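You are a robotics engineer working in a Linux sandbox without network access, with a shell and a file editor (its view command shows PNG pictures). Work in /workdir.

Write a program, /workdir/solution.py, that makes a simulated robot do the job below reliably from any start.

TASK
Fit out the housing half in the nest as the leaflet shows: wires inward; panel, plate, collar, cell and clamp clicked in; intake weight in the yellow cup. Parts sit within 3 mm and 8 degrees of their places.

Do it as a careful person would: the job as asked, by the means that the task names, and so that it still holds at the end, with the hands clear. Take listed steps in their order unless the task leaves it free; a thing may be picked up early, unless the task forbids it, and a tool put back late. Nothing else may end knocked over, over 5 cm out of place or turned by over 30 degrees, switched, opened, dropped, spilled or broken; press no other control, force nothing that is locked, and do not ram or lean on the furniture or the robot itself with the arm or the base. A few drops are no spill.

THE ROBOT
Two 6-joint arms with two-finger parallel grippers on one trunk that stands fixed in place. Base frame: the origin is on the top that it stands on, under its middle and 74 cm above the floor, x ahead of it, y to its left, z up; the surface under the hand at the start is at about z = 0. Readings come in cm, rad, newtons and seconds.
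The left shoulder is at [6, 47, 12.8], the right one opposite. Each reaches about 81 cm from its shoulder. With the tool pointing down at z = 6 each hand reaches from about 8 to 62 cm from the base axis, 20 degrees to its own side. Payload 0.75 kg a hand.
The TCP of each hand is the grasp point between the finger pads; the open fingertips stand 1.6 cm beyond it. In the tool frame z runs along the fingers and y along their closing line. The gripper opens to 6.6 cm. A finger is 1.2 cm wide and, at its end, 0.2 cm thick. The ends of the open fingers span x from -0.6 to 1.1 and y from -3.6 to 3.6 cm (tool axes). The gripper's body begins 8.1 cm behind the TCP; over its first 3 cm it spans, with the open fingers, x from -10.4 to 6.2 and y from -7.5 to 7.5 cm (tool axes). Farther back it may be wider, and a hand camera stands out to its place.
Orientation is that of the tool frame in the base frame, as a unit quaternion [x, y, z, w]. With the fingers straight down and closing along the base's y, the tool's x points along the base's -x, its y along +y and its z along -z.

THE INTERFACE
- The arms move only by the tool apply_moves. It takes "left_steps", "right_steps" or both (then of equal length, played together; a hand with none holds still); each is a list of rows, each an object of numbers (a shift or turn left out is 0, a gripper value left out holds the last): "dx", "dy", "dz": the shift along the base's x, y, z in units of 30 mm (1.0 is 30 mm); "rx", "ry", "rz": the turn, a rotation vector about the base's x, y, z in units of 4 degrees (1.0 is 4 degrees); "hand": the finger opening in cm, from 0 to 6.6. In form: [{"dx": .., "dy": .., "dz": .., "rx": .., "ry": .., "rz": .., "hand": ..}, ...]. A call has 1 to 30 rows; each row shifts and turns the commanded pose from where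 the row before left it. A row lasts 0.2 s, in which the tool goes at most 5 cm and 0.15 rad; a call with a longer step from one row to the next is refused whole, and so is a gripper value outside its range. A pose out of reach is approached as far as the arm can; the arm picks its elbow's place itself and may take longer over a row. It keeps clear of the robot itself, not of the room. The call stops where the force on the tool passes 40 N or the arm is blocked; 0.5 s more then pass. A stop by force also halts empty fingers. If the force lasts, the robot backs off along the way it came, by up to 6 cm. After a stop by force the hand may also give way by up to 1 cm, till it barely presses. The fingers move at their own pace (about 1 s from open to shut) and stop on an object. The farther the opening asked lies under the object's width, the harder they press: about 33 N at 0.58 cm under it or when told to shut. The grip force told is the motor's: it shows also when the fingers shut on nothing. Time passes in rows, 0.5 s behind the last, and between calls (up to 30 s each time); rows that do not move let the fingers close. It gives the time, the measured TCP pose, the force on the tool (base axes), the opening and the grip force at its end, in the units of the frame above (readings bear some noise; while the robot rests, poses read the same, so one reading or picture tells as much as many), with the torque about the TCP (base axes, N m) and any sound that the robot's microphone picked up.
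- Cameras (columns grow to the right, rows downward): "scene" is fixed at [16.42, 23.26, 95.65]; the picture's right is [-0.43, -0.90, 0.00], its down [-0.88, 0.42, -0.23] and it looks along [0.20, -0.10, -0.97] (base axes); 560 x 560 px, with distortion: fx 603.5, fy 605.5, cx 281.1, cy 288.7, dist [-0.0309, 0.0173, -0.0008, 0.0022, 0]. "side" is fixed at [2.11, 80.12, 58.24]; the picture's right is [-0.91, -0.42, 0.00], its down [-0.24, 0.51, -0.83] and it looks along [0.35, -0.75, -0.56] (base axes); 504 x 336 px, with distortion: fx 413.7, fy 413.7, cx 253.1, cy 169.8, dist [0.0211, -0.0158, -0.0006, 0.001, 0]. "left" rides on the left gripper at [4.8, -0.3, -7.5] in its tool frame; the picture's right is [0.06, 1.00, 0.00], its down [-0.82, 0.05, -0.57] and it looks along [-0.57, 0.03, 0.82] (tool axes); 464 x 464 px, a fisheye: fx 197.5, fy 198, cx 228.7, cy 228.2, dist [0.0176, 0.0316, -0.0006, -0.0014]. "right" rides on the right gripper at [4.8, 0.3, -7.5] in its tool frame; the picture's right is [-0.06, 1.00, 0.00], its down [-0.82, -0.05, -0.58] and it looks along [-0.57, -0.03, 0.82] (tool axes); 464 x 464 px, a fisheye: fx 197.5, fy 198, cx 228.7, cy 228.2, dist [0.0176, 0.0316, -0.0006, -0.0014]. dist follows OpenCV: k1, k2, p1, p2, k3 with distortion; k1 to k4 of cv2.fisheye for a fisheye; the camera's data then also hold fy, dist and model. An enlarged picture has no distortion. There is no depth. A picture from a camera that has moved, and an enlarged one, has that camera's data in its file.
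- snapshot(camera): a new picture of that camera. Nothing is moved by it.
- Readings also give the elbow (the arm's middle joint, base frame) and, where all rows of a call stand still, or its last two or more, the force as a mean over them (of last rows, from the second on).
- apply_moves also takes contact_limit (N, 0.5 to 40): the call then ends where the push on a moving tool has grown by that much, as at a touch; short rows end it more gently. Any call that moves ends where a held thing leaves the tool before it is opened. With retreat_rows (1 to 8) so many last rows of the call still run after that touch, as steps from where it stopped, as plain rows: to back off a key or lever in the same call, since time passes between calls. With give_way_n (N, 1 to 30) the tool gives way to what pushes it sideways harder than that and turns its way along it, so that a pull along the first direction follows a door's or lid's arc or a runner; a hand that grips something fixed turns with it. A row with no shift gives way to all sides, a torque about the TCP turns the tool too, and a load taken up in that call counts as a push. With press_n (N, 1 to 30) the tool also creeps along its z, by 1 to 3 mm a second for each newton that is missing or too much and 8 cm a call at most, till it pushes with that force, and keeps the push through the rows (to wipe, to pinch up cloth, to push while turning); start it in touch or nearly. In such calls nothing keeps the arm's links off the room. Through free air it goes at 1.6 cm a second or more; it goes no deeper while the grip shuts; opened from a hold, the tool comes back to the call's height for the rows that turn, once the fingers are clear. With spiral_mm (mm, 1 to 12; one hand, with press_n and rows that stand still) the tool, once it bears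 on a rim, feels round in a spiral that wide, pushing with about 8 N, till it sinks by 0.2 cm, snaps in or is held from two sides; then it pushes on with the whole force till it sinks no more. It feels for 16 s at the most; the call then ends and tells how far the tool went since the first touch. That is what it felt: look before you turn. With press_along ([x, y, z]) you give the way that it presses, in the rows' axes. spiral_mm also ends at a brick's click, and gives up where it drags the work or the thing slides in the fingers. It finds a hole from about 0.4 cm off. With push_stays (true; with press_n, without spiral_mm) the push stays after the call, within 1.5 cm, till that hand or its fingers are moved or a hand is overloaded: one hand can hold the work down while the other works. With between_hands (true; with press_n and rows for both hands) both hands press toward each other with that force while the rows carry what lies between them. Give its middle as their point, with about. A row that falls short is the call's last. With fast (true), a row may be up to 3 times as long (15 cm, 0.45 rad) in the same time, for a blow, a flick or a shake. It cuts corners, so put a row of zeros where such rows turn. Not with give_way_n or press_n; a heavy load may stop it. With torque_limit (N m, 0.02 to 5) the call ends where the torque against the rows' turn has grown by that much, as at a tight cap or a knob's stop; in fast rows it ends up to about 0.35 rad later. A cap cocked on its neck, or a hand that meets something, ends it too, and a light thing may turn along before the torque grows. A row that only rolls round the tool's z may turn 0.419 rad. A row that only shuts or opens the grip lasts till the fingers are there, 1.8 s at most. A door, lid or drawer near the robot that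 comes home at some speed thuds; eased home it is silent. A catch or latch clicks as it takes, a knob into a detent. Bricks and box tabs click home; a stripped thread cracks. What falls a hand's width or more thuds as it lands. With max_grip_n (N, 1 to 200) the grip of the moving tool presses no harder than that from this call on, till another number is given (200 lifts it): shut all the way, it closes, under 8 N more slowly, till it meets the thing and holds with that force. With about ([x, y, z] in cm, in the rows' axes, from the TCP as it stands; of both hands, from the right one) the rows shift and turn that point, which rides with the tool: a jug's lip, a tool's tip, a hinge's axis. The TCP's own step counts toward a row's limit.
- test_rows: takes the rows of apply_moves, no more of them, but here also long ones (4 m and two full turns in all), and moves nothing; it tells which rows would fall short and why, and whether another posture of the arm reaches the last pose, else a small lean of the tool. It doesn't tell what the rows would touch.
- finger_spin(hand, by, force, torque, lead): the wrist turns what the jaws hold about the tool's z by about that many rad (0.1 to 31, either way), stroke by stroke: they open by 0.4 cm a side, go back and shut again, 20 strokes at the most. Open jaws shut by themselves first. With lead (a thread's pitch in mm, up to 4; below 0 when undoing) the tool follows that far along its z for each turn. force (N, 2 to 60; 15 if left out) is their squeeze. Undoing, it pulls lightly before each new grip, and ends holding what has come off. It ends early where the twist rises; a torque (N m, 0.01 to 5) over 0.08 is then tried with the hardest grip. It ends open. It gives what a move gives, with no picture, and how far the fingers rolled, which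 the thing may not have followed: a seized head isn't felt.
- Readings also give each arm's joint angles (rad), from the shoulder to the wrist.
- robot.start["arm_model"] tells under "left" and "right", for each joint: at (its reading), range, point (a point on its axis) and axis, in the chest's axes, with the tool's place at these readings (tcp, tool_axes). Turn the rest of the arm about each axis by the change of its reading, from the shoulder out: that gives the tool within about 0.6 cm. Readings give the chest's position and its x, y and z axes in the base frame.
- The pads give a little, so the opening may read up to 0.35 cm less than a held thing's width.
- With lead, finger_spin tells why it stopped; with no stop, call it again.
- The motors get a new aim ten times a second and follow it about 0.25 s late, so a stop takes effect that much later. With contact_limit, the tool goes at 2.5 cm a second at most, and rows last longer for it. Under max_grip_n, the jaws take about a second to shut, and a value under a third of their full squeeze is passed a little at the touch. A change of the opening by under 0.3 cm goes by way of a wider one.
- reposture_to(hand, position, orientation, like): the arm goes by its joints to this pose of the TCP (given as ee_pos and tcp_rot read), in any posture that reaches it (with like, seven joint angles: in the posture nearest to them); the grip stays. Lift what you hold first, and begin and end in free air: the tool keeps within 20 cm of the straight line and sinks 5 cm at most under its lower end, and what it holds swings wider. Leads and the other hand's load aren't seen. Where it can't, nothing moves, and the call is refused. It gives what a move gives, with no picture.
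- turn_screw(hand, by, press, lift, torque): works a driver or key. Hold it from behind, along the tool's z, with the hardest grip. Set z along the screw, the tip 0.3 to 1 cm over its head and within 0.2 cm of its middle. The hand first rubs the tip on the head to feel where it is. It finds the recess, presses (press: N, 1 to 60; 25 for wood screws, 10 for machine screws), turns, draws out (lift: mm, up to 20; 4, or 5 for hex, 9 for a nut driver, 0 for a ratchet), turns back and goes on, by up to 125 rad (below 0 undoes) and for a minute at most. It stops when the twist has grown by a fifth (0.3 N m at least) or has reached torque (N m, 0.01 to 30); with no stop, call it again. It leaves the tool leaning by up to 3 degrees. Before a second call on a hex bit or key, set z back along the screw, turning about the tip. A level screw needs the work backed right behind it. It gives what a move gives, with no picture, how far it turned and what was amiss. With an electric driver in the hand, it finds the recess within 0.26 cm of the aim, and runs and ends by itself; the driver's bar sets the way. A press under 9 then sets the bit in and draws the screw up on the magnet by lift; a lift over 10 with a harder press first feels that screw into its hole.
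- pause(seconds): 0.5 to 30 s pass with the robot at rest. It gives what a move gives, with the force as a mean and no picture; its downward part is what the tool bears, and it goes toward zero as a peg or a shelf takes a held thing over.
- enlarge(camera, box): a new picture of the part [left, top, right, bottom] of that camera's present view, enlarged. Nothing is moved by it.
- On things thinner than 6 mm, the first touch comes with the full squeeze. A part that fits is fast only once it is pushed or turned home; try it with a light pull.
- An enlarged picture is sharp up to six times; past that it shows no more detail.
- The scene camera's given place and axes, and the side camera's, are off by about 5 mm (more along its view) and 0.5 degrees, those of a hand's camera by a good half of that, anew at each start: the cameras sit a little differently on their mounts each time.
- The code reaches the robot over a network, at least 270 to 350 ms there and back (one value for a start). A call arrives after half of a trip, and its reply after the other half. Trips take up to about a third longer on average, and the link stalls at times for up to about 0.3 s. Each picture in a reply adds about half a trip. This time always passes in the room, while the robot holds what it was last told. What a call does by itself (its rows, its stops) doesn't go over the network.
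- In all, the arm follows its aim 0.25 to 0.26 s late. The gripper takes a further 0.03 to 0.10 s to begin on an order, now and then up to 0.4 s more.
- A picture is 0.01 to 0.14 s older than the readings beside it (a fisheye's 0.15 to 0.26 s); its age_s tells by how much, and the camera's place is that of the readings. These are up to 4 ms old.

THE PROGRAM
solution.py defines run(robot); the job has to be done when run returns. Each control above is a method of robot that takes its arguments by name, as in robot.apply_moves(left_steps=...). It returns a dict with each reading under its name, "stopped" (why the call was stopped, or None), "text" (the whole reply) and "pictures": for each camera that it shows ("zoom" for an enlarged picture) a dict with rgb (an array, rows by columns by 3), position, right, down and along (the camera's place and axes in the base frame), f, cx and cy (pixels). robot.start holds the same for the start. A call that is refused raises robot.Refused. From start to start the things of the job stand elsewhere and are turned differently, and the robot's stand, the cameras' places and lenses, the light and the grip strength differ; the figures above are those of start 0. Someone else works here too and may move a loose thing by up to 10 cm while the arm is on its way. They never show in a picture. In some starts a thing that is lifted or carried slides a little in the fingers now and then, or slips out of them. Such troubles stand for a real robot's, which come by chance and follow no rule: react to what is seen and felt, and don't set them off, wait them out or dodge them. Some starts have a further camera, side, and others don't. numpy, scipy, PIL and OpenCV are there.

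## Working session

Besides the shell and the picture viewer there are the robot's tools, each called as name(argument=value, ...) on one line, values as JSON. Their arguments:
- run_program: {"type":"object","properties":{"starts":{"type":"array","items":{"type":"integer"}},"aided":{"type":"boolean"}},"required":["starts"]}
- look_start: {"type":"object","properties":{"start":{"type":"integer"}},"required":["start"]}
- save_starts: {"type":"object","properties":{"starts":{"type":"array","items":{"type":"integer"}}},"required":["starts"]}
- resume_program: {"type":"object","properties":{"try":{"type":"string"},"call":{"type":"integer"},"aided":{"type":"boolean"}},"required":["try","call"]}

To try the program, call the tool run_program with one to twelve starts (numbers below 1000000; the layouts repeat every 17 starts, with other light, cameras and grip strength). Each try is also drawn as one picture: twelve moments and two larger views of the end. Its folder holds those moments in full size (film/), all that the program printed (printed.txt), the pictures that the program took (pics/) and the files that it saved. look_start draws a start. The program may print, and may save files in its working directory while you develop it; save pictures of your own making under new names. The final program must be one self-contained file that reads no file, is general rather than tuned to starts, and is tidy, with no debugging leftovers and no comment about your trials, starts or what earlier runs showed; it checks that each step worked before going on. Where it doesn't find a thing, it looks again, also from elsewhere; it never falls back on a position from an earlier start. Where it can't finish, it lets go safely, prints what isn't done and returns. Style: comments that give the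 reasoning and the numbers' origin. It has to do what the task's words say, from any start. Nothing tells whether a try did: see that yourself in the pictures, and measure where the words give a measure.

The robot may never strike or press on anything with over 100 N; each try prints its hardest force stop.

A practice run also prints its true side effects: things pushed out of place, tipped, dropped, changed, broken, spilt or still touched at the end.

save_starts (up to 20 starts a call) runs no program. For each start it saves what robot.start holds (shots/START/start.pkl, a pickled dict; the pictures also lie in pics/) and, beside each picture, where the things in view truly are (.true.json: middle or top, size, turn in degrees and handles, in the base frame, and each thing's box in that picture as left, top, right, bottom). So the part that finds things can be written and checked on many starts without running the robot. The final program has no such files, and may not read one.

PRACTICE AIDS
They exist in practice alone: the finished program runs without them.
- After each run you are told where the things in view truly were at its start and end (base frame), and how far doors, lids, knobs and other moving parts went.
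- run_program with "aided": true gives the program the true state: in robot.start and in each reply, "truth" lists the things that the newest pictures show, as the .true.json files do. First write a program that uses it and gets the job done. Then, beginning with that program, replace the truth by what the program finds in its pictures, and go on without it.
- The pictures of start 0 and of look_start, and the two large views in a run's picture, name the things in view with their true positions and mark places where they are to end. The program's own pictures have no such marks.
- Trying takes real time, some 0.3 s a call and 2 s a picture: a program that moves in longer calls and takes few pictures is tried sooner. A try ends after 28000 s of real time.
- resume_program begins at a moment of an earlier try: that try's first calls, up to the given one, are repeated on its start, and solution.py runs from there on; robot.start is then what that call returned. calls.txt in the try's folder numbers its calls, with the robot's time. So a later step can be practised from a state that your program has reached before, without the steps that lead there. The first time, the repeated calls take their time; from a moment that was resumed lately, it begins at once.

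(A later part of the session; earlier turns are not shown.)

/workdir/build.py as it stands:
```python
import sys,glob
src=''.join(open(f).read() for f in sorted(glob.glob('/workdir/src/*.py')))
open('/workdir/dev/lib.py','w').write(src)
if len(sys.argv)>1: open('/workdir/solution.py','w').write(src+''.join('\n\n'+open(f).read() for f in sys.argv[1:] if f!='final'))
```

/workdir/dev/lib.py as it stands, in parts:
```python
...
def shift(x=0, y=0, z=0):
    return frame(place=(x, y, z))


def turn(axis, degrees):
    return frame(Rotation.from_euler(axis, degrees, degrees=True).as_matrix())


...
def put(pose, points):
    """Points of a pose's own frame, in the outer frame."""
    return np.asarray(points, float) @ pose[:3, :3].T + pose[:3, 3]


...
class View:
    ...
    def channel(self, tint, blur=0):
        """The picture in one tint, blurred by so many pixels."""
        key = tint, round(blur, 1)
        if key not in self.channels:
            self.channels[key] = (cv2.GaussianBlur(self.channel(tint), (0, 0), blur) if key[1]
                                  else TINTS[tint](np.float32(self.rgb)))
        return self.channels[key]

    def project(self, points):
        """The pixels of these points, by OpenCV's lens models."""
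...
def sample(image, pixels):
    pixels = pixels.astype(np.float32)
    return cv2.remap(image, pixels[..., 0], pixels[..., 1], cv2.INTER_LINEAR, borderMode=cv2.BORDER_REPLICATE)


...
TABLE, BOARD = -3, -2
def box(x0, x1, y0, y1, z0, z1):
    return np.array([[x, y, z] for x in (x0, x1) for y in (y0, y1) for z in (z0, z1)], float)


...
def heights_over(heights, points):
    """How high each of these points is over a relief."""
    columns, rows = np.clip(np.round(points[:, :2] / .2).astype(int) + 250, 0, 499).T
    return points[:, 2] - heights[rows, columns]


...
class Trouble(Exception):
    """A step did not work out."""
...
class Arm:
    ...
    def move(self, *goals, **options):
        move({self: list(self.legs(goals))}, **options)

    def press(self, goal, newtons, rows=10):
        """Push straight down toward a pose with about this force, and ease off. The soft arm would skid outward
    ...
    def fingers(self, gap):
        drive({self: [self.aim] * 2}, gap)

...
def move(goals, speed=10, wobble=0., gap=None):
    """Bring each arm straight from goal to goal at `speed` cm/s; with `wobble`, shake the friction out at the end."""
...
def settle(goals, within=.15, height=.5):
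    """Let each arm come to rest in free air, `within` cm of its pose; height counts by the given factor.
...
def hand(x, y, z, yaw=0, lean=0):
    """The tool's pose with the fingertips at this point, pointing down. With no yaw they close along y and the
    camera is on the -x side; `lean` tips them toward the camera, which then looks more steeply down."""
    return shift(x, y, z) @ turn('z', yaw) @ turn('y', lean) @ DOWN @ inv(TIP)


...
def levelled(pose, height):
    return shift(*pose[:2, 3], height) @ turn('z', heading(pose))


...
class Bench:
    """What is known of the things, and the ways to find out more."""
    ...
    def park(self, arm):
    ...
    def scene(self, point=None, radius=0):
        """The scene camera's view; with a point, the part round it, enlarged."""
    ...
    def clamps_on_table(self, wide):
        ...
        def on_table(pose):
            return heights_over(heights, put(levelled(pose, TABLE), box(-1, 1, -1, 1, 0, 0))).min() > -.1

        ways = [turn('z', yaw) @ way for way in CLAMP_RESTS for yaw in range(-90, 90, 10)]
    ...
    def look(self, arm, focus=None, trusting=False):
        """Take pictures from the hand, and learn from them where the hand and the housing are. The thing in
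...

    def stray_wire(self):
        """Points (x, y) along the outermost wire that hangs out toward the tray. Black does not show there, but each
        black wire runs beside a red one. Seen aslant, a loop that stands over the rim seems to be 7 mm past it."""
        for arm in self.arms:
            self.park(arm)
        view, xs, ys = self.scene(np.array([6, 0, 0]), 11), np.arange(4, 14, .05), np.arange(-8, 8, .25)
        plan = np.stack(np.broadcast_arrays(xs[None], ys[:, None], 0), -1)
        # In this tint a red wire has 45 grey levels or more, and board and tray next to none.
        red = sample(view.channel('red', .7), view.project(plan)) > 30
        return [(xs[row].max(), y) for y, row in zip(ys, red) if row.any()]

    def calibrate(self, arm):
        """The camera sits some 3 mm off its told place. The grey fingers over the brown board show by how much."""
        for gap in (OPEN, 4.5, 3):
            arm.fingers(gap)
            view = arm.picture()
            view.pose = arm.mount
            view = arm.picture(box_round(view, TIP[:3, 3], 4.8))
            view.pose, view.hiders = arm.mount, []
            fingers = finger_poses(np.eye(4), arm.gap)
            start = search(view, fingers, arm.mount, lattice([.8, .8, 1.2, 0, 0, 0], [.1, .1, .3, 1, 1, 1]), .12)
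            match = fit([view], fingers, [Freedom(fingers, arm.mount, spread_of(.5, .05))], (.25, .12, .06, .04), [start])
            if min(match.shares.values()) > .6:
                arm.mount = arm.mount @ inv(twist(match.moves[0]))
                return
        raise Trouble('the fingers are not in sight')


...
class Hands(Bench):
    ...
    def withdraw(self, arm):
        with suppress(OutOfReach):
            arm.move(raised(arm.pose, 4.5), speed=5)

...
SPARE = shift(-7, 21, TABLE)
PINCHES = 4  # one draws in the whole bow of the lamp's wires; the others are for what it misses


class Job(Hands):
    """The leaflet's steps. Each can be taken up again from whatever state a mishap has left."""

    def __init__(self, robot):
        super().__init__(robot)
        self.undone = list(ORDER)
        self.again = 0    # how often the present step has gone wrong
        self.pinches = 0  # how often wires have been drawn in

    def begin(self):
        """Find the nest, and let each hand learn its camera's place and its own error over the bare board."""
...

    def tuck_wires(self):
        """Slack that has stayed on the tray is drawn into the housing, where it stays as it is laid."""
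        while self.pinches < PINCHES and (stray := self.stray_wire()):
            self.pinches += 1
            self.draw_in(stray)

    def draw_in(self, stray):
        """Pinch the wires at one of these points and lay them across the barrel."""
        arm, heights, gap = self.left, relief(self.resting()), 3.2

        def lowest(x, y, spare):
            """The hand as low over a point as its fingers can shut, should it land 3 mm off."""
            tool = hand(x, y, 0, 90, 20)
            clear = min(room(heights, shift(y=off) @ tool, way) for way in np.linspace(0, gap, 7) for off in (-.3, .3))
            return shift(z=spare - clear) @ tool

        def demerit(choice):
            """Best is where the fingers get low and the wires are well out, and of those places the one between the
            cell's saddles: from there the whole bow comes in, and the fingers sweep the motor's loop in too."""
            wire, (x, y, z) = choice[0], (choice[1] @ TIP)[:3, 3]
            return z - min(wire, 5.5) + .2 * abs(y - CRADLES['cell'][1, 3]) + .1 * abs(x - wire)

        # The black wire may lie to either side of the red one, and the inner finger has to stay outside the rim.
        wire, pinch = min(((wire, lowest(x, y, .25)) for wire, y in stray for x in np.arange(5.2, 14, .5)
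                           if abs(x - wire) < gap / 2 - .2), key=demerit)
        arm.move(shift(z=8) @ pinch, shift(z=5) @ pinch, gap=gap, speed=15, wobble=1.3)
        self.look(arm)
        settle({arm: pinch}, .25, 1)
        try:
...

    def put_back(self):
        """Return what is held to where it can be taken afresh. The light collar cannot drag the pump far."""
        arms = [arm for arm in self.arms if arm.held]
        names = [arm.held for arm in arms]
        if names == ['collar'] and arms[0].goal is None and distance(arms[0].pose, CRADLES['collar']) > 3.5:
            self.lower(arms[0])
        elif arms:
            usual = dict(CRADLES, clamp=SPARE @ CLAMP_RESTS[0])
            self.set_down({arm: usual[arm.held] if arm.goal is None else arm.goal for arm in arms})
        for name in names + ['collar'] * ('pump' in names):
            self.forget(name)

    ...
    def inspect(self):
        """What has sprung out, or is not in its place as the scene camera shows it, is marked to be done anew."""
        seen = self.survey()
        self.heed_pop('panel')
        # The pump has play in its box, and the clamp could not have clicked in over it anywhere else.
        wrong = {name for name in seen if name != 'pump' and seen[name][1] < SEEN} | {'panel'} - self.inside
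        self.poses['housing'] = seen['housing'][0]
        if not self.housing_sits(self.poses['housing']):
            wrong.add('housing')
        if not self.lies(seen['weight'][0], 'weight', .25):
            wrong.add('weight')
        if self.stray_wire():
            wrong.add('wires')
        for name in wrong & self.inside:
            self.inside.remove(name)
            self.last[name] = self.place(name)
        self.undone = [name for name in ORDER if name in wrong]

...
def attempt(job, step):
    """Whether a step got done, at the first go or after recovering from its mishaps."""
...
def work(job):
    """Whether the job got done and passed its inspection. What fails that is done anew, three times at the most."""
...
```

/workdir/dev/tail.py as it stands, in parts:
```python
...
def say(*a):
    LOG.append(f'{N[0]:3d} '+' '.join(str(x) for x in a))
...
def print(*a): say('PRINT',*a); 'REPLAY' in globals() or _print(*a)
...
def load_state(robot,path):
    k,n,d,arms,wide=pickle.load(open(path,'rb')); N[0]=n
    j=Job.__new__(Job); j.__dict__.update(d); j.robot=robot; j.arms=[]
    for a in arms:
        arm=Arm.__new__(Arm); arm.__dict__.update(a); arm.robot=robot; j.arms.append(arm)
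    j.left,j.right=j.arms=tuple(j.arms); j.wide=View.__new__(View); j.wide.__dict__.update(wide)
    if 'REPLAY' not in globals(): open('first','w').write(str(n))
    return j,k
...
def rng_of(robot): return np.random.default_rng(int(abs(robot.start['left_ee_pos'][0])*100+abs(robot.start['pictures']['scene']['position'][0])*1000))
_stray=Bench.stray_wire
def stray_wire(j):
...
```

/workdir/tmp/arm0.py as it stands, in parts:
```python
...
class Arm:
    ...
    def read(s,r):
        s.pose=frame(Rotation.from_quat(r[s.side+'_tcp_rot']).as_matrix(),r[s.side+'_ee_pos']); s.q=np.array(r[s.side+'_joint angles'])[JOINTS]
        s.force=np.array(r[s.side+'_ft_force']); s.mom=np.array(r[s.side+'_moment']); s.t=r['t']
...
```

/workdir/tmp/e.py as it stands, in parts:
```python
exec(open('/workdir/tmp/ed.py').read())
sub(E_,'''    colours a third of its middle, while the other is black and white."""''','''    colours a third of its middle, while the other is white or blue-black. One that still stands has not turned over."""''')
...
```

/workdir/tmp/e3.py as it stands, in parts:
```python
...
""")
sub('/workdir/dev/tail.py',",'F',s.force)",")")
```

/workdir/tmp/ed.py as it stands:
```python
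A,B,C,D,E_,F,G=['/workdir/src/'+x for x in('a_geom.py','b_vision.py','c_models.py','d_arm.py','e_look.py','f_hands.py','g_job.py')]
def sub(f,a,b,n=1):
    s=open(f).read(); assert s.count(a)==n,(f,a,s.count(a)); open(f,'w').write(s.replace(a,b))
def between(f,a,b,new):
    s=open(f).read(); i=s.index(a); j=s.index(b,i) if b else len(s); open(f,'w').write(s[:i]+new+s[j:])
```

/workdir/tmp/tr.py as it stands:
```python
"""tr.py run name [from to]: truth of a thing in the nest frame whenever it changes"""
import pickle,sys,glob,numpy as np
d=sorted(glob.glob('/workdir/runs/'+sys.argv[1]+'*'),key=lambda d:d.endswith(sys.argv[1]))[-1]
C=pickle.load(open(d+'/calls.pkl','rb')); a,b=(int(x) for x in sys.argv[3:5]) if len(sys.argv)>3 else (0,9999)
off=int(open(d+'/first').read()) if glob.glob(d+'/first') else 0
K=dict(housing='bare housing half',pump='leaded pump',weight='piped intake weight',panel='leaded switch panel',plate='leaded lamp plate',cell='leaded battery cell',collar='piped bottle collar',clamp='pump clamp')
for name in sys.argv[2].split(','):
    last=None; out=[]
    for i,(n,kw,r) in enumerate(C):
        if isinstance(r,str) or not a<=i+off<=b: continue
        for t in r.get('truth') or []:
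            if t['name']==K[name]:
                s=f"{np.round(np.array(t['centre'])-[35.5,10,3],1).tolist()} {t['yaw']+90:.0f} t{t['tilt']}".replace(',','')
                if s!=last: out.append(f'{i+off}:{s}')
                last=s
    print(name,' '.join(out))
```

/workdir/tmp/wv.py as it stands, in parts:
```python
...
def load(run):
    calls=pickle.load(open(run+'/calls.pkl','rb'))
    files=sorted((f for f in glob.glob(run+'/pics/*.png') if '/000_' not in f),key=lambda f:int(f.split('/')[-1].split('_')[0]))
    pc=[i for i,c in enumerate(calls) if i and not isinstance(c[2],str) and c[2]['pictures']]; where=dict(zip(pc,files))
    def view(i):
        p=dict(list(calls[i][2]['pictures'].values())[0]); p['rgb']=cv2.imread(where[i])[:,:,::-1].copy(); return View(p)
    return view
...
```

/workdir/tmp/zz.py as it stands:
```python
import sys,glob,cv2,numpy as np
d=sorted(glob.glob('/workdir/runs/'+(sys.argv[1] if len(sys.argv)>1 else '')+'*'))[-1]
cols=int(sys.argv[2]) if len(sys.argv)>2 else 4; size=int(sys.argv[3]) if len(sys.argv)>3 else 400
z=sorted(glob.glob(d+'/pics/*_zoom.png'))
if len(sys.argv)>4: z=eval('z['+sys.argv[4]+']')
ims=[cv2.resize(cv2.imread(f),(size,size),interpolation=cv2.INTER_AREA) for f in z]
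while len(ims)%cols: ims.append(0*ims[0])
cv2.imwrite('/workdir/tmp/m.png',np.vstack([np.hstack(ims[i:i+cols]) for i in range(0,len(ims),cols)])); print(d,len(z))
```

View /workdir/tmp/m.png

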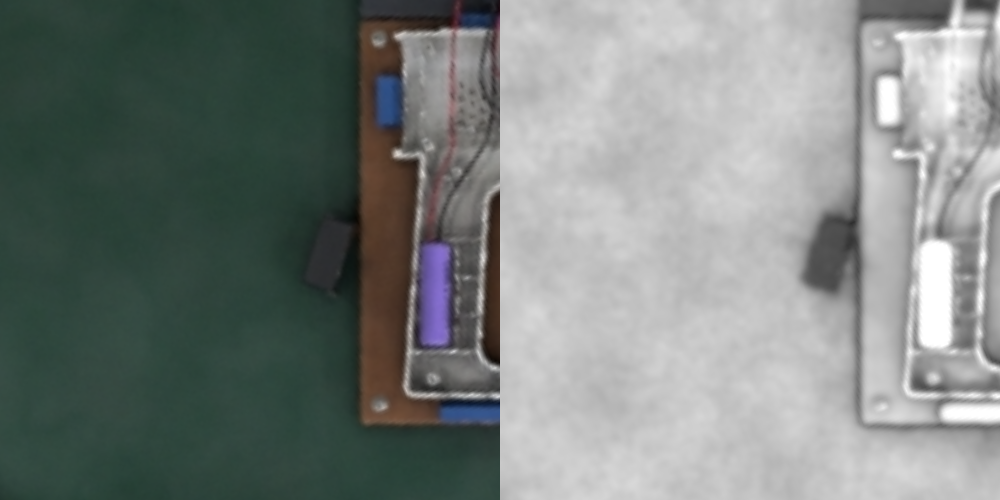

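```bash
cd /workdir && cat > tmp/e1.py <<'E'
exec(open('/workdir/tmp/ed.py').read())
sub(E_,'''            return heights_over(heights, put(levelled(pose, TABLE), box(-1, 1, -1, 1, 0, 0))).min() > -.1
''','''            # Even against the board, its middle is 8 mm from the edge; half of that is left for the look.
            return heights_over(heights, put(levelled(pose, TABLE), box(-.3, .3, -.3, .3, 0, 0))).min() > -.1
''')
between(E_,'    def stray_wire(self):','    def calibrate(','''    def wires_out(self):
        """Whether a wire hangs out toward the tray. Seen aslant, a loop that stands over the rim seems to be 7 mm
        past it, so only what is farther out counts."""
        for arm in self.arms:
            self.park(arm)
        view = self.scene(np.array([6, 0, 0]), 11)
        tray = np.stack(np.broadcast_arrays(np.arange(4, 14, .05)[None], np.arange(-8, 8, .25)[:, None], 0), -1)
        # Black does not show on the tray, but on its way there the lamp's black wire crosses the top of a blue stop.
        stop = np.array([[(4.05, y, -.54) for y in np.arange(-7.8, -5.2, .04)]])
        red, blue = (sample(view.channel(tint, .7), view.project(plan)) for tint, plan in (('red', tray), ('blue', stop)))
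        # A red wire has 45 grey levels of its tint or more, the tray next to none. A wire leaves a fifth of the blue.
        return red.max() > 30 or blue.min() < np.median(blue) / 2

''')
sub(G,'if self.stray_wire():','if self.wires_out():')
between(G,'PINCHES = 4','\n\nclass Job','''# Where the lamp's wires are pinched, in turn. From between the cell's saddles their whole bow comes in, and the fingers
# sweep the motor's loop in too. The places at the top of the bow are for what is missed there.
PINCHES = (6.6, 3.7), (6.5, 3.6), (7, -.6), (5.9, -.6)
''')
between(G,'    def tuck_wires(self):','    def put_back(self):','''    def tuck_wires(self):
        """Slack that has stayed on the tray is drawn into the housing, where it stays as it is laid."""
        while self.pinches and self.wires_out():
            self.draw_in(*self.pinches.pop(0))

    def draw_in(self, x, y):
        """Pinch the wires at this point of the tray, and lay them across the barrel."""
        arm, pinch = self.left, hand(x, y, BOARD, 90)
        # So far open, the fingers just fit between the blue stop and the pump's cradle.
        arm.move(shift(z=8) @ pinch, shift(z=5) @ pinch, gap=3.2, speed=15, wobble=1.3)
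        self.look(arm)
        settle({arm: shift(z=.4) @ pinch}, .2)
        # A wire that lies flat is only 1.5 mm high, so the fingertips have to touch the tray.
        arm.press(shift(z=-.1) @ pinch, 2)
        try:
            arm.fingers(0)
            if arm.gap > .4:
                raise Trouble('the fingers have met more than wires')
            # Taken no farther than its mirror image in the line between its ends (x = 2), a wire cannot go taut.
            # The way clears the clamp by 6 mm, and ends behind the pump, which keeps the wires from springing back.
            inner = 4 - x
            arm.move(hand(x - 1, y, 2.2, 90), hand(inner + .3, y, 2.2, 90), hand(inner, y, .9, 90), speed=4)
        finally:
            # A finger may stand in a loop, which would grip it if it opened wide.
            arm.fingers(1)
        self.withdraw(arm)

''')
sub(G,'''        self.again = 0    # how often the present step has gone wrong
        self.pinches = 0  # how often wires have been drawn in
''','''        self.again = 0                # how often the present step has gone wrong
        self.pinches = list(PINCHES)  # those that have not been tried yet
''')
T='/workdir/dev/tail.py'
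between(T,'_stray=Bench.stray_wire',None,'''_stray=Bench.wires_out
def wires_out(j):
    s=_stray(j); say('stray',s); return s
Bench.wires_out=wires_out
''')
E
python3 tmp/e1.py; cat > tmp/main.py <<'E'
def main(robot):
    j,k=load_state(robot,'/workdir/runs/057_start238/state_199.pkl'); j.pinches=list(PINCHES)
    j.undone=['wires']; Job.begin=lambda j:None
    print(work(j)); attempt(j,Job.finish)
E
python3 build.py dev/tail.py tmp/main.py && awk 'length>125' dev/lib.py; ls runs/057_start238/*.pkl
```

```text
runs/057_start238/calls.pkl
runs/057_start238/state_100.pkl
runs/057_start238/state_107.pkl
runs/057_start238/state_138.pkl
runs/057_start238/state_142.pkl
runs/057_start238/state_170.pkl
runs/057_start238/state_19.pkl
runs/057_start238/state_199.pkl
runs/057_start238/state_214.pkl
runs/057_start238/state_59.pkl
```

resume_program(try="057_start238", call=199, aided=true)

```text
start 238: the program ran to its end; ended at 738 s after 69 calls; force stops 0; side effects: none; picture: runs/058_start238/film.png
truly, at the start (base frame, cm): bare housing half middle [39.2, 32.5, 0.8], turned -82.0 degrees; leaded pump middle [46.7, 9.7, 3.0], turned -90.0 degrees; piped intake weight middle [40.7, -3.6, 1.7], turned 90.0 degrees; leaded switch panel middle [46.7, 19.4, 3.0], turned -90.0 degrees; leaded lamp plate middle [46.7, 0.5, 3.0], turned -90.0 degrees; leaded battery cell middle [41.7, 13.8, 2.5], turned -180.0 degrees; piped bottle collar middle [44.3, 4.2, 3.0], turned -90.0 degrees; pump clamp middle [19.4, 30.8, 1.3], turned -78.0 degrees; crank case middle [35.5, -13.5, 3.6], turned -90.0 degrees; large motor middle [44.0, -13.5, 3.2], turned -90.0 degrees; diaphragm holder middle [27.0, -16.5, 0.7], turned -90.0 degrees; wobble plate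 middle [37.0, -21.5, 0.9], turned -90.0 degrees; short intake tube middle [41.2, 1.4, 2.0]; brass cam middle [45.0, -21.5, 0.6], turned -90.0 degrees; short feed tube middle [46.9, 5.0, 3.3]; black cell wire middle [43.6, 11.7, 1.7]
truly, at the end (base frame, cm): bare housing half middle [29.5, 10.1, 2.0], turned -90.0 degrees; leaded pump middle [35.4, 9.9, 3.0], turned -90.0 degrees; piped intake weight middle [29.5, -3.6, 1.7], turned 91.0 degrees; leaded switch panel middle [35.5, 19.5, 3.0], turned -89.0 degrees; leaded lamp plate middle [35.4, 0.6, 3.0], turned -89.0 degrees; leaded battery cell middle [25.6, 18.3, 2.5], turned -90.0 degrees; piped bottle collar middle [33.0, 4.3, 3.0], turned -90.0 degrees; pump clamp middle [35.4, 11.4, 3.4], turned -89.0 degrees; diaphragm holder middle [27.0, -16.5, 0.7], turned -90.0 degrees; wobble plate middle [37.0, -21.5, 0.9], turned -90.0 degrees; crank case middle [35.5, -13.5, 3.6], turned -90.0 degrees; brass cam middle [45.0, -21.5, 0.6], turned -90.0 degrees; large motor middle [44.0, -13.5, 3.2], turned -90.0 degrees; short intake tube middle [30.0, 1.5, 2.0]
faults ['wires']
faults ['wires']
faults ['wires']
faults ['wires']
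False
```

```bash
cd /workdir && grep -v ' fit ' runs/058_start238/log.txt | head -32 | cut -c1-120; python3 tmp/tr.py 058 housing; cat > tmp/wf.py <<'E'
import pickle,sys,glob
d=glob.glob('/workdir/runs/'+sys.argv[1]+'*')[0]
C=pickle.load(open(d+'/calls.pkl','rb')); off=int(open(d+'/first').read()) if glob.glob(d+'/first') else 0
for i in range(int(sys.argv[2])-off,min(int(sys.argv[3])-off,len(C))):
    r=C[i][2]
    if C[i][0]=='apply_moves':
        T={t['name']:t['centre'] for t in r.get('truth') or []}
        print(i+off,r.get('left_ee_pos'),r.get('left_ft_force'),r.get('heard') or '',*[T.get(k+' wire') for k in('red lamp','black lamp','red motor')])
E
python3 tmp/wf.py 058 200 226; python3 tmp/zz.py 058 3 520 :6
```

```text
199 STEP <lambda>
199 STEP tuck_wires
202 stray True
206 settle 1 [-0.09  0.09  0.06]
207 press 2 True off [0.   0.02 0.27]
208 fingers left 0 -> 0.0 tip [ 6.71  3.68 -1.89 -0.3   0.21 90.05]
210 fingers left 1 -> 1.0 tip [-2.39  3.68  1.2  -0.11 -0.24 89.92]
214 stray True
219 settle 2 [-0.07  0.01  0.09]
220 press 2 True off [-0.03 -0.09  0.25]
221 fingers left 0 -> 0.02 tip [ 6.54  3.45 -1.85 -0.19  0.25 89.82]
223 fingers left 1 -> 1.01 tip [-2.39  3.62  0.8  -0.01 -0.05 90.19]
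227 stray True
231 settle 1 [-0.07  0.02  0.29]
232 press 2 True off [-0.08  0.23  0.16]
233 fingers left 0 -> 0.0 tip [ 6.93 -0.39 -1.94  0.06 -0.14 90.22]
235 fingers left 1 -> 1.02 tip [-2.89 -0.6   1.02 -0.11 -0.29 89.95]
239 stray True
245 settle 3 [-0.08  0.12 -0.22]
246 press 2 True off [-0.03  0.02  0.24]
247 fingers left 0 -> 0.0 tip [ 5.95 -0.63 -1.84 -0.07  0.24 90.06]
249 fingers left 1 -> 0.99 tip [-1.66 -0.63  1.06  0.12 -0.17 90.25]
250 STEP inspect
256 stray True
256 PRINT faults ['wires']
256 STEP tuck_wires
256 STEP inspect
260 stray True
260 PRINT faults ['wires']
260 STEP tuck_wires
260 STEP inspect
264 stray True
housing 199:[-6.0 0.1 -1.0] 0 t0
200 [33.18, -0.26, 12.14] [1.5, -2.5, -6.1]  [40.7, 10.5, 2.2] [39.7, 10.6, 2.6] [37.9, 15.6, 4.1]
201 [16.62, 64.08, 30.83] [-1.5, -3.4, -7.6]  None None None
203 [42.04, 13.1, 8.46] [-11.0, 10.0, -2.0]  [40.7, 10.5, 2.2] [39.7, 10.6, 2.6] [37.9, 15.6, 4.1]
204 [42.02, 13.31, 8.23] [-0.4, -0.9, -1.8]  [40.7, 10.5, 2.2] [39.7, 10.6, 2.6] [37.9, 15.6, 4.1]
206 [41.95, 13.4, 3.11] [0.1, 0.0, -2.4]  [40.7, 10.5, 2.2] [39.7, 10.6, 2.6] [38.0, 15.8, 3.0]
207 [42.04, 13.33, 2.82] [-3.1, 3.0, -0.6]  [40.7, 10.5, 2.2] [39.7, 10.6, 2.6] [38.1, 15.8, 3.0]
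208 [42.14, 13.29, 2.77] [-3.5, 3.9, 0.2]  [40.7, 10.7, 2.3] [39.9, 10.4, 2.6] [38.1, 15.7, 3.2]
209 [33.03, 13.24, 5.86] [8.5, -9.0, -1.2]  [36.5, 10.7, 4.2] [36.1, 10.6, 4.2] [38.0, 15.7, 3.2]
210 [32.99, 13.2, 5.85] [5.4, -7.5, -1.2]  [36.7, 10.7, 4.2] [36.2, 10.8, 4.0] [38.0, 15.7, 3.2]
211 [32.95, 13.34, 9.88] [0.9, -1.6, -6.8]  [36.2, 11.0, 5.4] [35.9, 11.0, 5.3] [38.0, 15.7, 3.2]
212 [33.06, 13.33, 13.26] [1.8, -1.1, -7.1]  [36.1, 11.2, 4.2] [36.0, 11.0, 4.0] [38.0, 15.7, 3.2]
213 [16.68, 63.85, 30.4] [-2.8, -3.9, -7.9]  None None None
215 [41.92, 13.03, 7.76] [-9.9, 9.2, -1.6]  [36.1, 11.2, 4.2] [36.0, 11.0, 4.0] [38.0, 15.7, 3.2]
216 [42.01, 13.03, 7.84] [4.4, -3.3, -1.9]  [36.1, 11.2, 4.2] [36.0, 11.0, 4.0] [38.0, 15.7, 3.2]
218 [41.79, 13.43, 3.13] [-1.1, 2.0, -1.6]  [36.1, 11.2, 4.2] [36.0, 11.0, 4.0] [38.0, 15.8, 3.0]
219 [41.89, 13.21, 3.11] [-4.8, 3.6, 0.3]  [36.1, 11.2, 4.2] [36.0, 11.0, 4.0] [38.0, 15.7, 3.0]
220 [41.93, 13.11, 2.77] [-0.5, 0.5, 2.7]  [36.1, 11.2, 4.2] [36.0, 11.0, 4.0] [38.0, 15.7, 3.0]
221 [41.99, 13.05, 2.77] [5.0, -5.3, 3.8]  [36.1, 11.2, 4.2] [36.0, 11.0, 4.0] [38.0, 15.7, 3.2]
222 [33.08, 13.05, 5.58] [6.6, -7.9, 0.7]  [35.8, 11.2, 4.0] [35.9, 11.0, 3.8] [38.0, 15.7, 3.2]
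223 [33.01, 13.13, 5.42] [7.1, -9.4, -0.4]  [35.6, 11.2, 3.9] [35.6, 11.0, 3.7] [38.0, 15.7, 3.2]
224 [32.98, 13.24, 9.16] [1.0, -0.6, -7.0]  [36.0, 11.1, 4.1] [35.6, 11.0, 3.8] [38.0, 15.7, 3.2]
225 [33.13, 13.14, 12.54] [1.1, -0.4, -7.4]  [36.0, 11.1, 4.1] [35.6, 11.0, 3.8] [38.0, 15.7, 3.2]
/workdir/runs/058_start238 6
```

View /workdir/tmp/m.png

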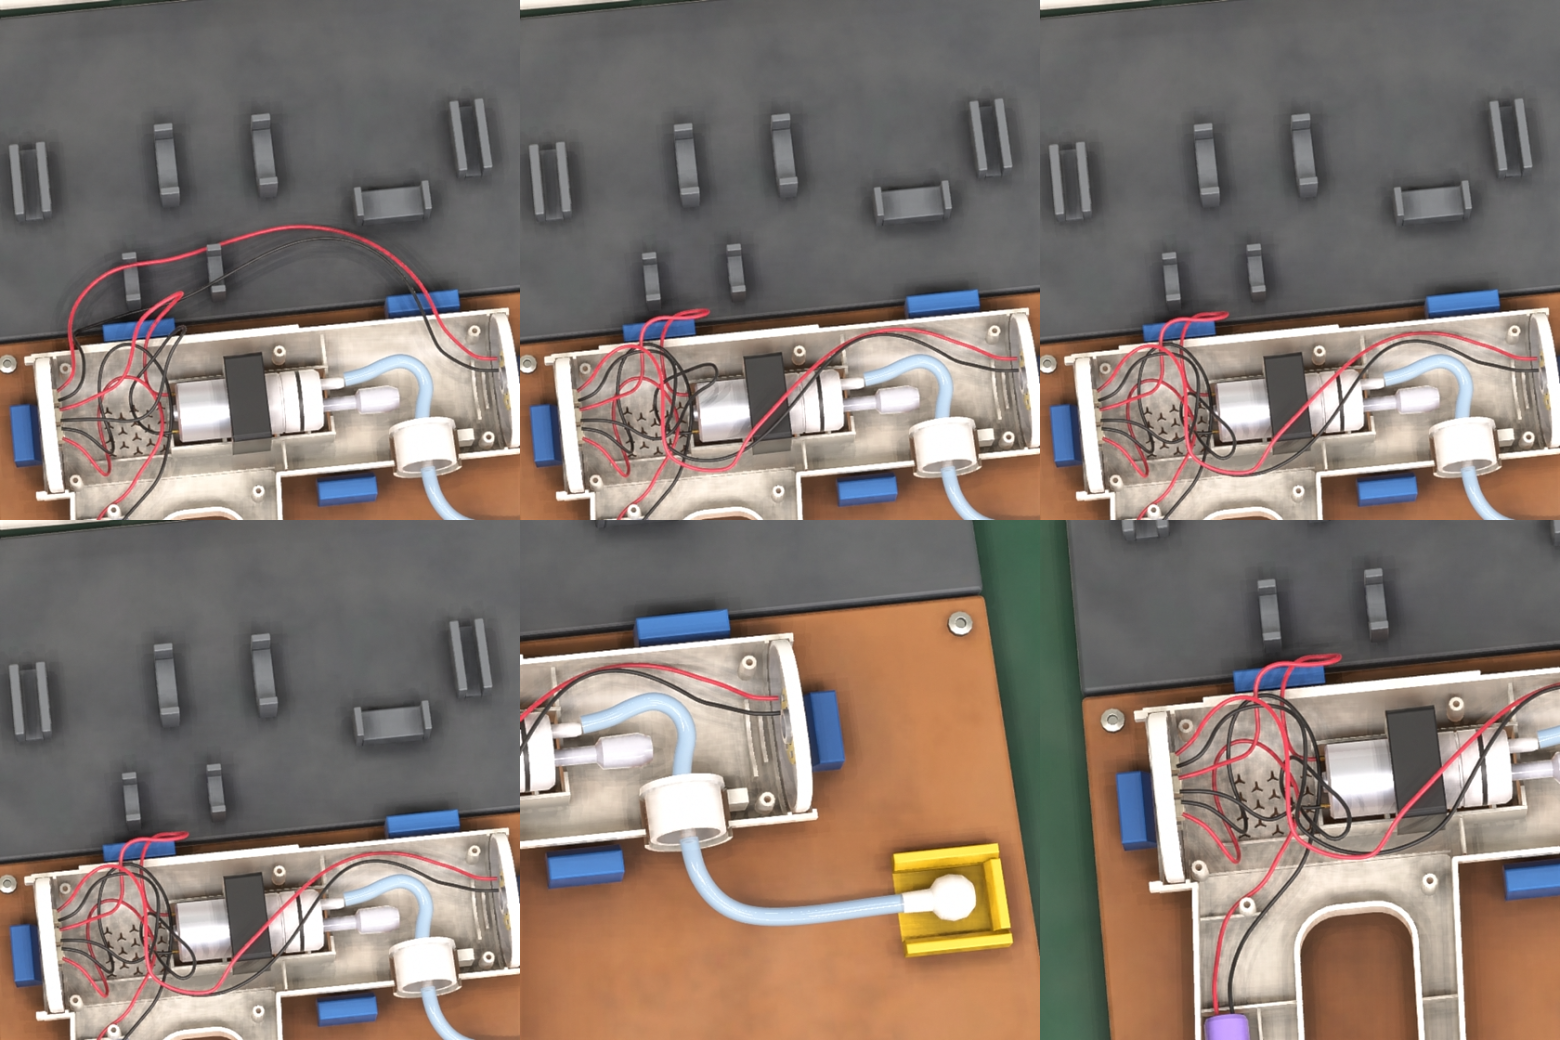

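```bash
cd /workdir && cat > tmp/e1.py <<'E'
exec(open('/workdir/tmp/ed.py').read())
between(G,'# Where the lamp\'s wires are pinched','PINCHES = (','''# Where the lamp's wires are pinched, in turn. From between the cell's saddles their whole bow comes in; the places
# at the top of the bow are for what is missed there.
''')
between(G,'    def draw_in(self, x, y):','    def put_back(self):','''    def draw_in(self, x, y):
        """Pinch the wires at this point of the tray, and lay them across the barrel."""
        def way(*points):
            return [hand(across, y, height, 90) for across, height in points]

        # So far open, the fingers just fit between the blue stop and the pump's cradle.
        arm, gap = self.left, 3.2
        arm.move(*way((8, 6), (8, 3)), gap=gap, speed=15, wobble=1.3)
        self.look(arm)
        # The motor's wires stand out over the rim in loops. They are brushed in first, or a finger would drag them down.
        arm.move(*way((8, .8), (3.5, .8), (x, .8)), speed=4)
        settle({arm: hand(x, y, BOARD + .4, 90)}, .2)
        # A wire that lies flat is only 1.5 mm high, so the fingertips have to touch the tray.
        arm.press(hand(x, y, BOARD - .1, 90), 2)
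        try:
            arm.fingers(0)
            if arm.gap > .4:
                raise Trouble('the fingers have met more than wires')
            # Taken no farther than its mirror image in the line between its ends (x = 2), a wire cannot go taut.
            # The way clears the clamp by 6 mm, and ends behind the pump, which keeps the wires from springing back.
            inner = 4 - x
            arm.move(*way((x - 1, 2.2), (inner + .3, 2.2), (inner, .9)), speed=4)
            # The inner finger may stand in a loop, which would cling to it if stretched; so the hand gives way as it opens.
            arm.move(*way((inner + 1, 2.2)), gap=gap, speed=2)
        finally:
            arm.fingers(gap)
        self.withdraw(arm)

''')
E
python3 tmp/e1.py; python3 build.py dev/tail.py tmp/main.py && awk 'length>125' dev/lib.py
```

```text
(no output)
```

resume_program(try="057_start238", call=199, aided=true)

```text
start 238: the program ran to its end; ended at 719 s after 60 calls; force stops 0; side effects: none; picture: runs/059_start238/film.png
truly, at the start (base frame, cm): bare housing half middle [39.2, 32.5, 0.8], turned -82.0 degrees; leaded pump middle [46.7, 9.7, 3.0], turned -90.0 degrees; piped intake weight middle [40.7, -3.6, 1.7], turned 90.0 degrees; leaded switch panel middle [46.7, 19.4, 3.0], turned -90.0 degrees; leaded lamp plate middle [46.7, 0.5, 3.0], turned -90.0 degrees; leaded battery cell middle [41.7, 13.8, 2.5], turned -180.0 degrees; piped bottle collar middle [44.3, 4.2, 3.0], turned -90.0 degrees; pump clamp middle [19.4, 30.8, 1.3], turned -78.0 degrees; crank case middle [35.5, -13.5, 3.6], turned -90.0 degrees; large motor middle [44.0, -13.5, 3.2], turned -90.0 degrees; diaphragm holder middle [27.0, -16.5, 0.7], turned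 -90.0 degrees; wobble plate middle [37.0, -21.5, 0.9], turned -90.0 degrees; short intake tube middle [41.2, 1.4, 2.0]; brass cam middle [45.0, -21.5, 0.6], turned -90.0 degrees; short feed tube middle [46.9, 5.0, 3.3]; black cell wire middle [43.6, 11.7, 1.7]
truly, at the end (base frame, cm): bare housing half middle [29.5, 10.1, 2.0], turned -90.0 degrees; leaded pump middle [35.5, 9.9, 3.0], turned -90.0 degrees; piped intake weight middle [29.6, -3.6, 1.7], turned 90.0 degrees; leaded switch panel middle [35.4, 19.5, 3.0], turned -89.0 degrees; leaded lamp plate middle [35.5, 0.6, 3.0], turned -89.0 degrees; leaded battery cell middle [25.5, 18.3, 2.5], turned -89.0 degrees; piped bottle collar middle [33.0, 4.3, 3.0], turned -89.0 degrees; pump clamp middle [35.4, 11.4, 3.4], turned -89.0 degrees; diaphragm holder middle [27.0, -16.5, 0.7], turned -90.0 degrees; wobble plate middle [37.0, -21.5, 0.9], turned -90.0 degrees; crank case middle [35.5, -13.5, 3.6], turned -90.0 degrees; brass cam middle [45.0, -21.5, 0.6], turned -90.0 degrees; valve plate middle [44.5, -43.5, 0.6], turned -90.0 degrees; large motor middle [44.0, -13.5, 3.2], turned -90.0 degrees; short intake tube middle [30.1, 1.5, 2.0]
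faults ['housing']
faults []
True
```

```bash
cd /workdir && grep -v ' fit ' runs/059_start238/log.txt | head -22 | cut -c1-120; python3 tmp/tr.py 059 housing; python3 tmp/wf.py 059 203 218; python3 tmp/zz.py 059 3 520 :3
```

```text
199 STEP <lambda>
199 STEP tuck_wires
202 stray True
208 settle 2 [0.01 0.11 0.28]
209 press 2 True off [ 0.01 -0.09  0.29]
210 fingers left 0 -> 0.0 tip [ 6.71  3.72 -1.79 -0.13  0.21 89.92]
213 fingers left 3.2 -> 3.19 tip [-1.66  3.58  2.27 -0.17 -0.3  89.6 ]
217 stray True
223 settle 2 [ 0.1  -0.07  0.18]
224 press 2 True off [-0.02 -0.07  0.2 ]
225 fingers left 0 -> 0.0 tip [ 6.49  3.52 -1.9   0.01  0.12 89.78]
228 fingers left 3.2 -> 3.18 tip [-1.52  3.59  2.31 -0.11  0.03 89.95]
232 stray False
232 STEP inspect
236 stray False
236 PRINT faults ['housing']
236 STEP seat_housing
241 settle 1 [-0.11  0.07 -0.19]
243 settle 1 [-0.08  0.05  0.03]
244 fingers left 0 -> 1.4 tip [-7.41  1.5  -0.91  0.29  0.02 -4.39]
249 settle 2 [-0.    0.06 -0.06]
251 fingers left 3.5 -> 3.51 tip [-7.61  1.33 -0.89  0.02 -0.25 -2.74]
housing 199:[-6.0 0.1 -1.0] 0 t0 227:[-5.8 0.2 -1.0] -1 t0 244:[-5.9 0.2 -1.0] -2 t0 245:[-6.0 0.3 -1.0] -2 t0 246:[-6.0 0.1 -0.8] 0 t0 248:[-6.1 0.1 -0.7] 0 t0 249:[-6.0 0.1 -0.9] 0 t0 250:[-6.0 0.1 -1.0] 0 t0
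203 [43.43, 13.07, 8.46] [-11.7, 10.3, -2.1]  [40.7, 10.5, 2.2] [39.7, 10.6, 2.6] [37.9, 15.6, 4.1]
204 [43.46, 13.28, 8.17] [7.5, -7.8, 0.3]  [40.7, 10.5, 2.2] [39.7, 10.6, 2.6] [37.9, 15.6, 4.1]
206 [41.83, 13.41, 6.06] [-10.9, 10.3, -0.7]  [40.7, 10.5, 2.2] [39.7, 10.6, 2.6] [37.4, 15.4, 4.1]
207 [41.91, 13.46, 3.03] [3.2, -2.9, -2.1]  [40.7, 10.5, 2.2] [39.7, 10.6, 2.6] [37.4, 15.4, 4.1]
208 [42.06, 13.39, 3.32] [-3.6, 3.6, -1.6]  [40.7, 10.5, 2.2] [39.7, 10.6, 2.6] [37.4, 15.4, 4.1]
209 [42.06, 13.18, 2.84] [0.0, -0.1, -0.2]  [40.7, 10.5, 2.2] [39.7, 10.6, 2.6] [37.4, 15.4, 4.1]
210 [42.16, 13.3, 2.85] [0.2, 0.3, 0.7]  [40.7, 10.7, 2.3] [39.9, 10.4, 2.7] [37.4, 15.4, 4.1]
211 [33.06, 13.02, 5.94] [6.5, -8.2, 0.5]  [36.6, 10.6, 4.3] [36.2, 10.4, 4.3] [36.0, 15.3, 3.7]
212 [33.72, 13.09, 6.89] [-3.6, 3.9, -4.1]  [37.9, 10.8, 4.6] [37.2, 10.6, 4.7] [36.9, 15.4, 3.9]
213 [33.74, 13.08, 6.92] [-3.1, 3.5, -4.1]  [37.9, 10.8, 4.6] [37.2, 10.6, 4.7] [36.9, 15.4, 3.9]
214 [33.78, 13.16, 10.93] [1.7, -1.4, -7.8]  [37.9, 10.7, 4.4] [37.1, 10.8, 4.5] [36.6, 15.2, 3.9]
215 [33.92, 13.08, 14.62] [1.2, 0.3, -7.5]  [37.9, 10.7, 4.4] [37.1, 10.8, 4.5] [36.6, 15.2, 3.9]
216 [16.69, 63.96, 30.7] [-2.6, -4.9, -7.4]  None None None
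/workdir/runs/059_start238 3
```

View /workdir/tmp/m.png

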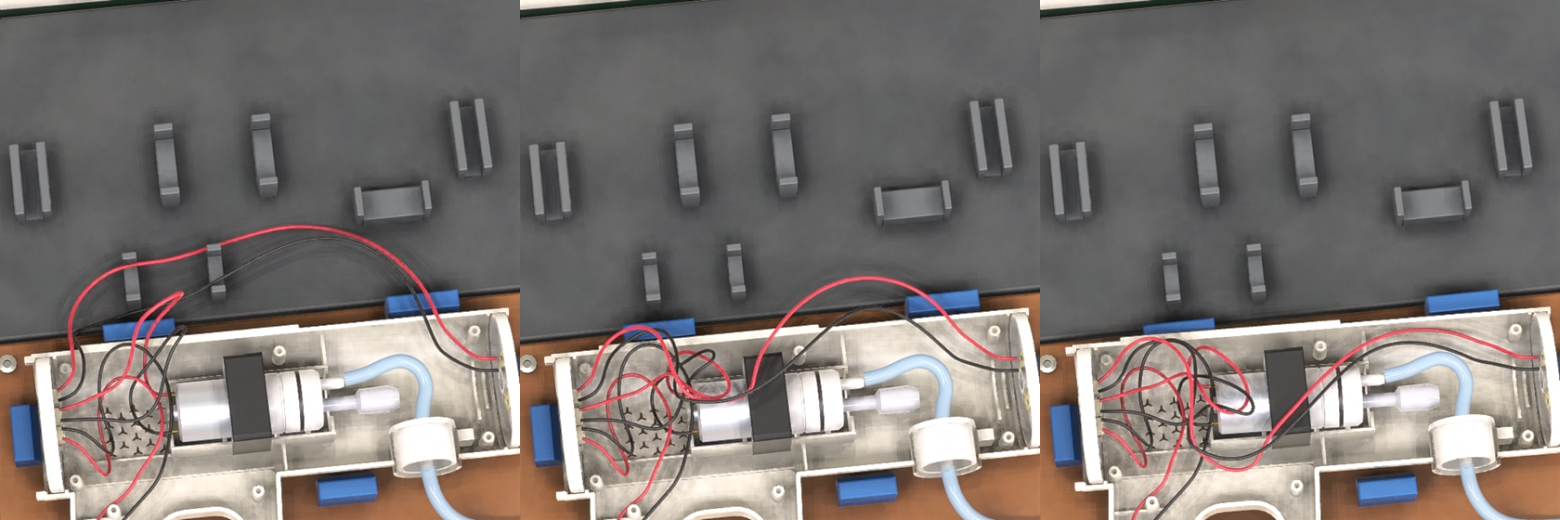

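```bash
cd /workdir && cat > tmp/e1.py <<'E'
exec(open('/workdir/tmp/ed.py').read())
between(G,'# Where the lamp\'s wires are pinched','\n\nclass Job','''# Where, along y, the lamp's wires are pinched in turn. From between the cell's saddles their whole bow comes in;
# the top of the bow is for a wire that is missed there.
PINCHES = 3.7, 3.7, -.6, 3.7
''')
sub(G,'self.draw_in(*self.pinches.pop(0))','self.draw_in(self.pinches.pop(0))')
between(G,'    def draw_in(self, x, y):','    def put_back(self):','''    def draw_in(self, y):
        """Pinch the wires where they cross this line of the tray, and lay them across the barrel."""
        def at(x, height):
            return hand(x, y, height, 90)

        # With this opening and middle, the fingers just fit between the blue stop and the pump's cradle.
        arm, gap, middle = self.left, 3.2, 6.6
        arm.move(at(8, 6), at(8, 3), gap=gap, speed=15, wobble=1.3)
        self.look(arm)
        # The motor's wires stand out over the rim in loops. They are brushed in first, or a finger would drag them down.
        arm.move(at(8, .8), at(3.5, .8), at(middle, .8), speed=4)
        settle({arm: at(middle, BOARD + .4)}, .2)
        # A wire that lies flat is only 1.5 mm high, so the fingertips have to touch the tray.
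        arm.press(at(middle, BOARD - .1), 2)
        try:
            arm.fingers(0)
            if arm.gap > .4:
                raise Trouble('the fingers have met more than wires')
            # Taken about as far as its mirror image in the line between its ends (x = 2), a wire does not go taut.
            # The way clears the clamp by 6 mm, and ends behind the pump, which keeps the wires from springing back.
            arm.move(at(middle - 1, 2.2), at(-2.7, 2.2), at(-3, .9), speed=4)
        finally:
            # As wide as the pump allows, for a wire that leans on a pad would cling to it.
            arm.fingers(2.5)
        self.withdraw(arm)

''')
E
python3 tmp/e1.py; python3 build.py dev/tail.py tmp/main.py && awk 'length>125' dev/lib.py
```

```text
(no output)
```

resume_program(try="057_start238", call=199, aided=true)

```text
start 238: the program ran to its end; ended at 610 s after 21 calls; force stops 0; side effects: none; picture: runs/060_start238/film.png
truly, at the start (base frame, cm): bare housing half middle [39.2, 32.5, 0.8], turned -82.0 degrees; leaded pump middle [46.7, 9.7, 3.0], turned -90.0 degrees; piped intake weight middle [40.7, -3.6, 1.7], turned 90.0 degrees; leaded switch panel middle [46.7, 19.4, 3.0], turned -90.0 degrees; leaded lamp plate middle [46.7, 0.5, 3.0], turned -90.0 degrees; leaded battery cell middle [41.7, 13.8, 2.5], turned -180.0 degrees; piped bottle collar middle [44.3, 4.2, 3.0], turned -90.0 degrees; pump clamp middle [19.4, 30.8, 1.3], turned -78.0 degrees; crank case middle [35.5, -13.5, 3.6], turned -90.0 degrees; large motor middle [44.0, -13.5, 3.2], turned -90.0 degrees; diaphragm holder middle [27.0, -16.5, 0.7], turned -90.0 degrees; wobble plate middle [37.0, -21.5, 0.9], turned -90.0 degrees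; short intake tube middle [41.2, 1.4, 2.0]; brass cam middle [45.0, -21.5, 0.6], turned -90.0 degrees; short feed tube middle [46.9, 5.0, 3.3]; black cell wire middle [43.6, 11.7, 1.7]
truly, at the end (base frame, cm): bare housing half middle [29.5, 10.1, 2.0], turned -90.0 degrees; leaded pump middle [35.4, 9.9, 3.0], turned -90.0 degrees; piped intake weight middle [29.5, -3.6, 1.7], turned 91.0 degrees; leaded switch panel middle [35.5, 19.5, 3.0], turned -89.0 degrees; leaded lamp plate middle [35.4, 0.6, 3.0], turned -89.0 degrees; leaded battery cell middle [25.6, 18.3, 2.5], turned -90.0 degrees; piped bottle collar middle [33.0, 4.3, 3.0], turned -90.0 degrees; pump clamp middle [35.4, 11.4, 3.4], turned -89.0 degrees; diaphragm holder middle [27.0, -16.5, 0.7], turned -90.0 degrees; wobble plate middle [37.0, -21.5, 0.9], turned -90.0 degrees; crank case middle [35.5, -13.5, 3.6], turned -90.0 degrees; brass cam middle [45.0, -21.5, 0.6], turned -90.0 degrees; large motor middle [44.0, -13.5, 3.2], turned -90.0 degrees; short intake tube middle [30.0, 1.5, 2.0]
faults []
True
```

```bash
cd /workdir && grep -v ' fit ' runs/060_start238/log.txt | head -22 | cut -c1-120; python3 tmp/tr.py 060 housing; python3 tmp/wf.py 060 203 218; python3 tmp/zz.py 060 2 520 :2
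```

```text
199 STEP <lambda>
199 STEP tuck_wires
202 stray True
208 settle 2 [-0.05  0.08  0.24]
209 press 2 True off [ 0.05 -0.12  0.25]
210 fingers left 0 -> 0.0 tip [ 6.77  3.69 -1.83 -0.29  0.21 89.92]
212 fingers left 2.5 -> 2.48 tip [-2.82  3.55  1.22 -0.37 -0.03 90.12]
216 stray False
216 STEP inspect
220 stray False
220 PRINT faults []
220 PRINT True
220 STEP finish
housing 199:[-6.0 0.1 -1.0] 0 t0
203 [43.43, 13.07, 8.46] [-11.7, 10.3, -2.1]  [40.7, 10.5, 2.2] [39.7, 10.6, 2.6] [37.9, 15.6, 4.1]
204 [43.46, 13.28, 8.17] [7.5, -7.8, 0.3]  [40.7, 10.5, 2.2] [39.7, 10.6, 2.6] [37.9, 15.6, 4.1]
206 [41.85, 13.4, 6.01] [-10.9, 10.3, -0.7]  [40.7, 10.5, 2.2] [39.7, 10.6, 2.6] [37.4, 15.4, 4.1]
207 [41.88, 13.56, 2.93] [-0.3, 0.6, -3.6]  [40.7, 10.5, 2.2] [39.7, 10.6, 2.6] [37.4, 15.4, 4.1]
208 [42.01, 13.36, 3.28] [-0.6, 1.3, -0.6]  [40.7, 10.5, 2.2] [39.7, 10.6, 2.6] [37.4, 15.4, 4.1]
209 [42.1, 13.15, 2.8] [-0.8, 0.0, -1.4]  [40.7, 10.5, 2.2] [39.7, 10.6, 2.6] [37.4, 15.4, 4.1]
210 [42.22, 13.27, 2.82] [0.1, 0.3, -0.3]  [40.7, 10.6, 2.3] [39.9, 10.4, 2.6] [37.4, 15.4, 4.1]
211 [32.59, 13.03, 5.88] [7.0, -9.0, -0.1]  [36.3, 10.7, 4.3] [36.0, 10.5, 4.2] [36.0, 15.3, 3.7]
212 [32.56, 13.03, 5.87] [5.4, -5.5, -0.6]  [37.1, 10.7, 4.4] [36.3, 10.6, 4.3] [36.3, 15.3, 3.7]
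213 [32.44, 13.01, 10.0] [0.7, -1.2, -6.9]  [36.5, 10.9, 5.7] [36.1, 10.8, 5.4] [36.5, 15.2, 4.0]
214 [32.49, 12.86, 13.79] [0.1, 0.5, -6.8]  [36.2, 11.2, 4.4] [36.2, 10.9, 4.1] [36.4, 15.1, 3.9]
215 [16.74, 63.97, 30.54] [-2.4, -3.4, -8.8]  None None None
/workdir/runs/060_start238 2
```

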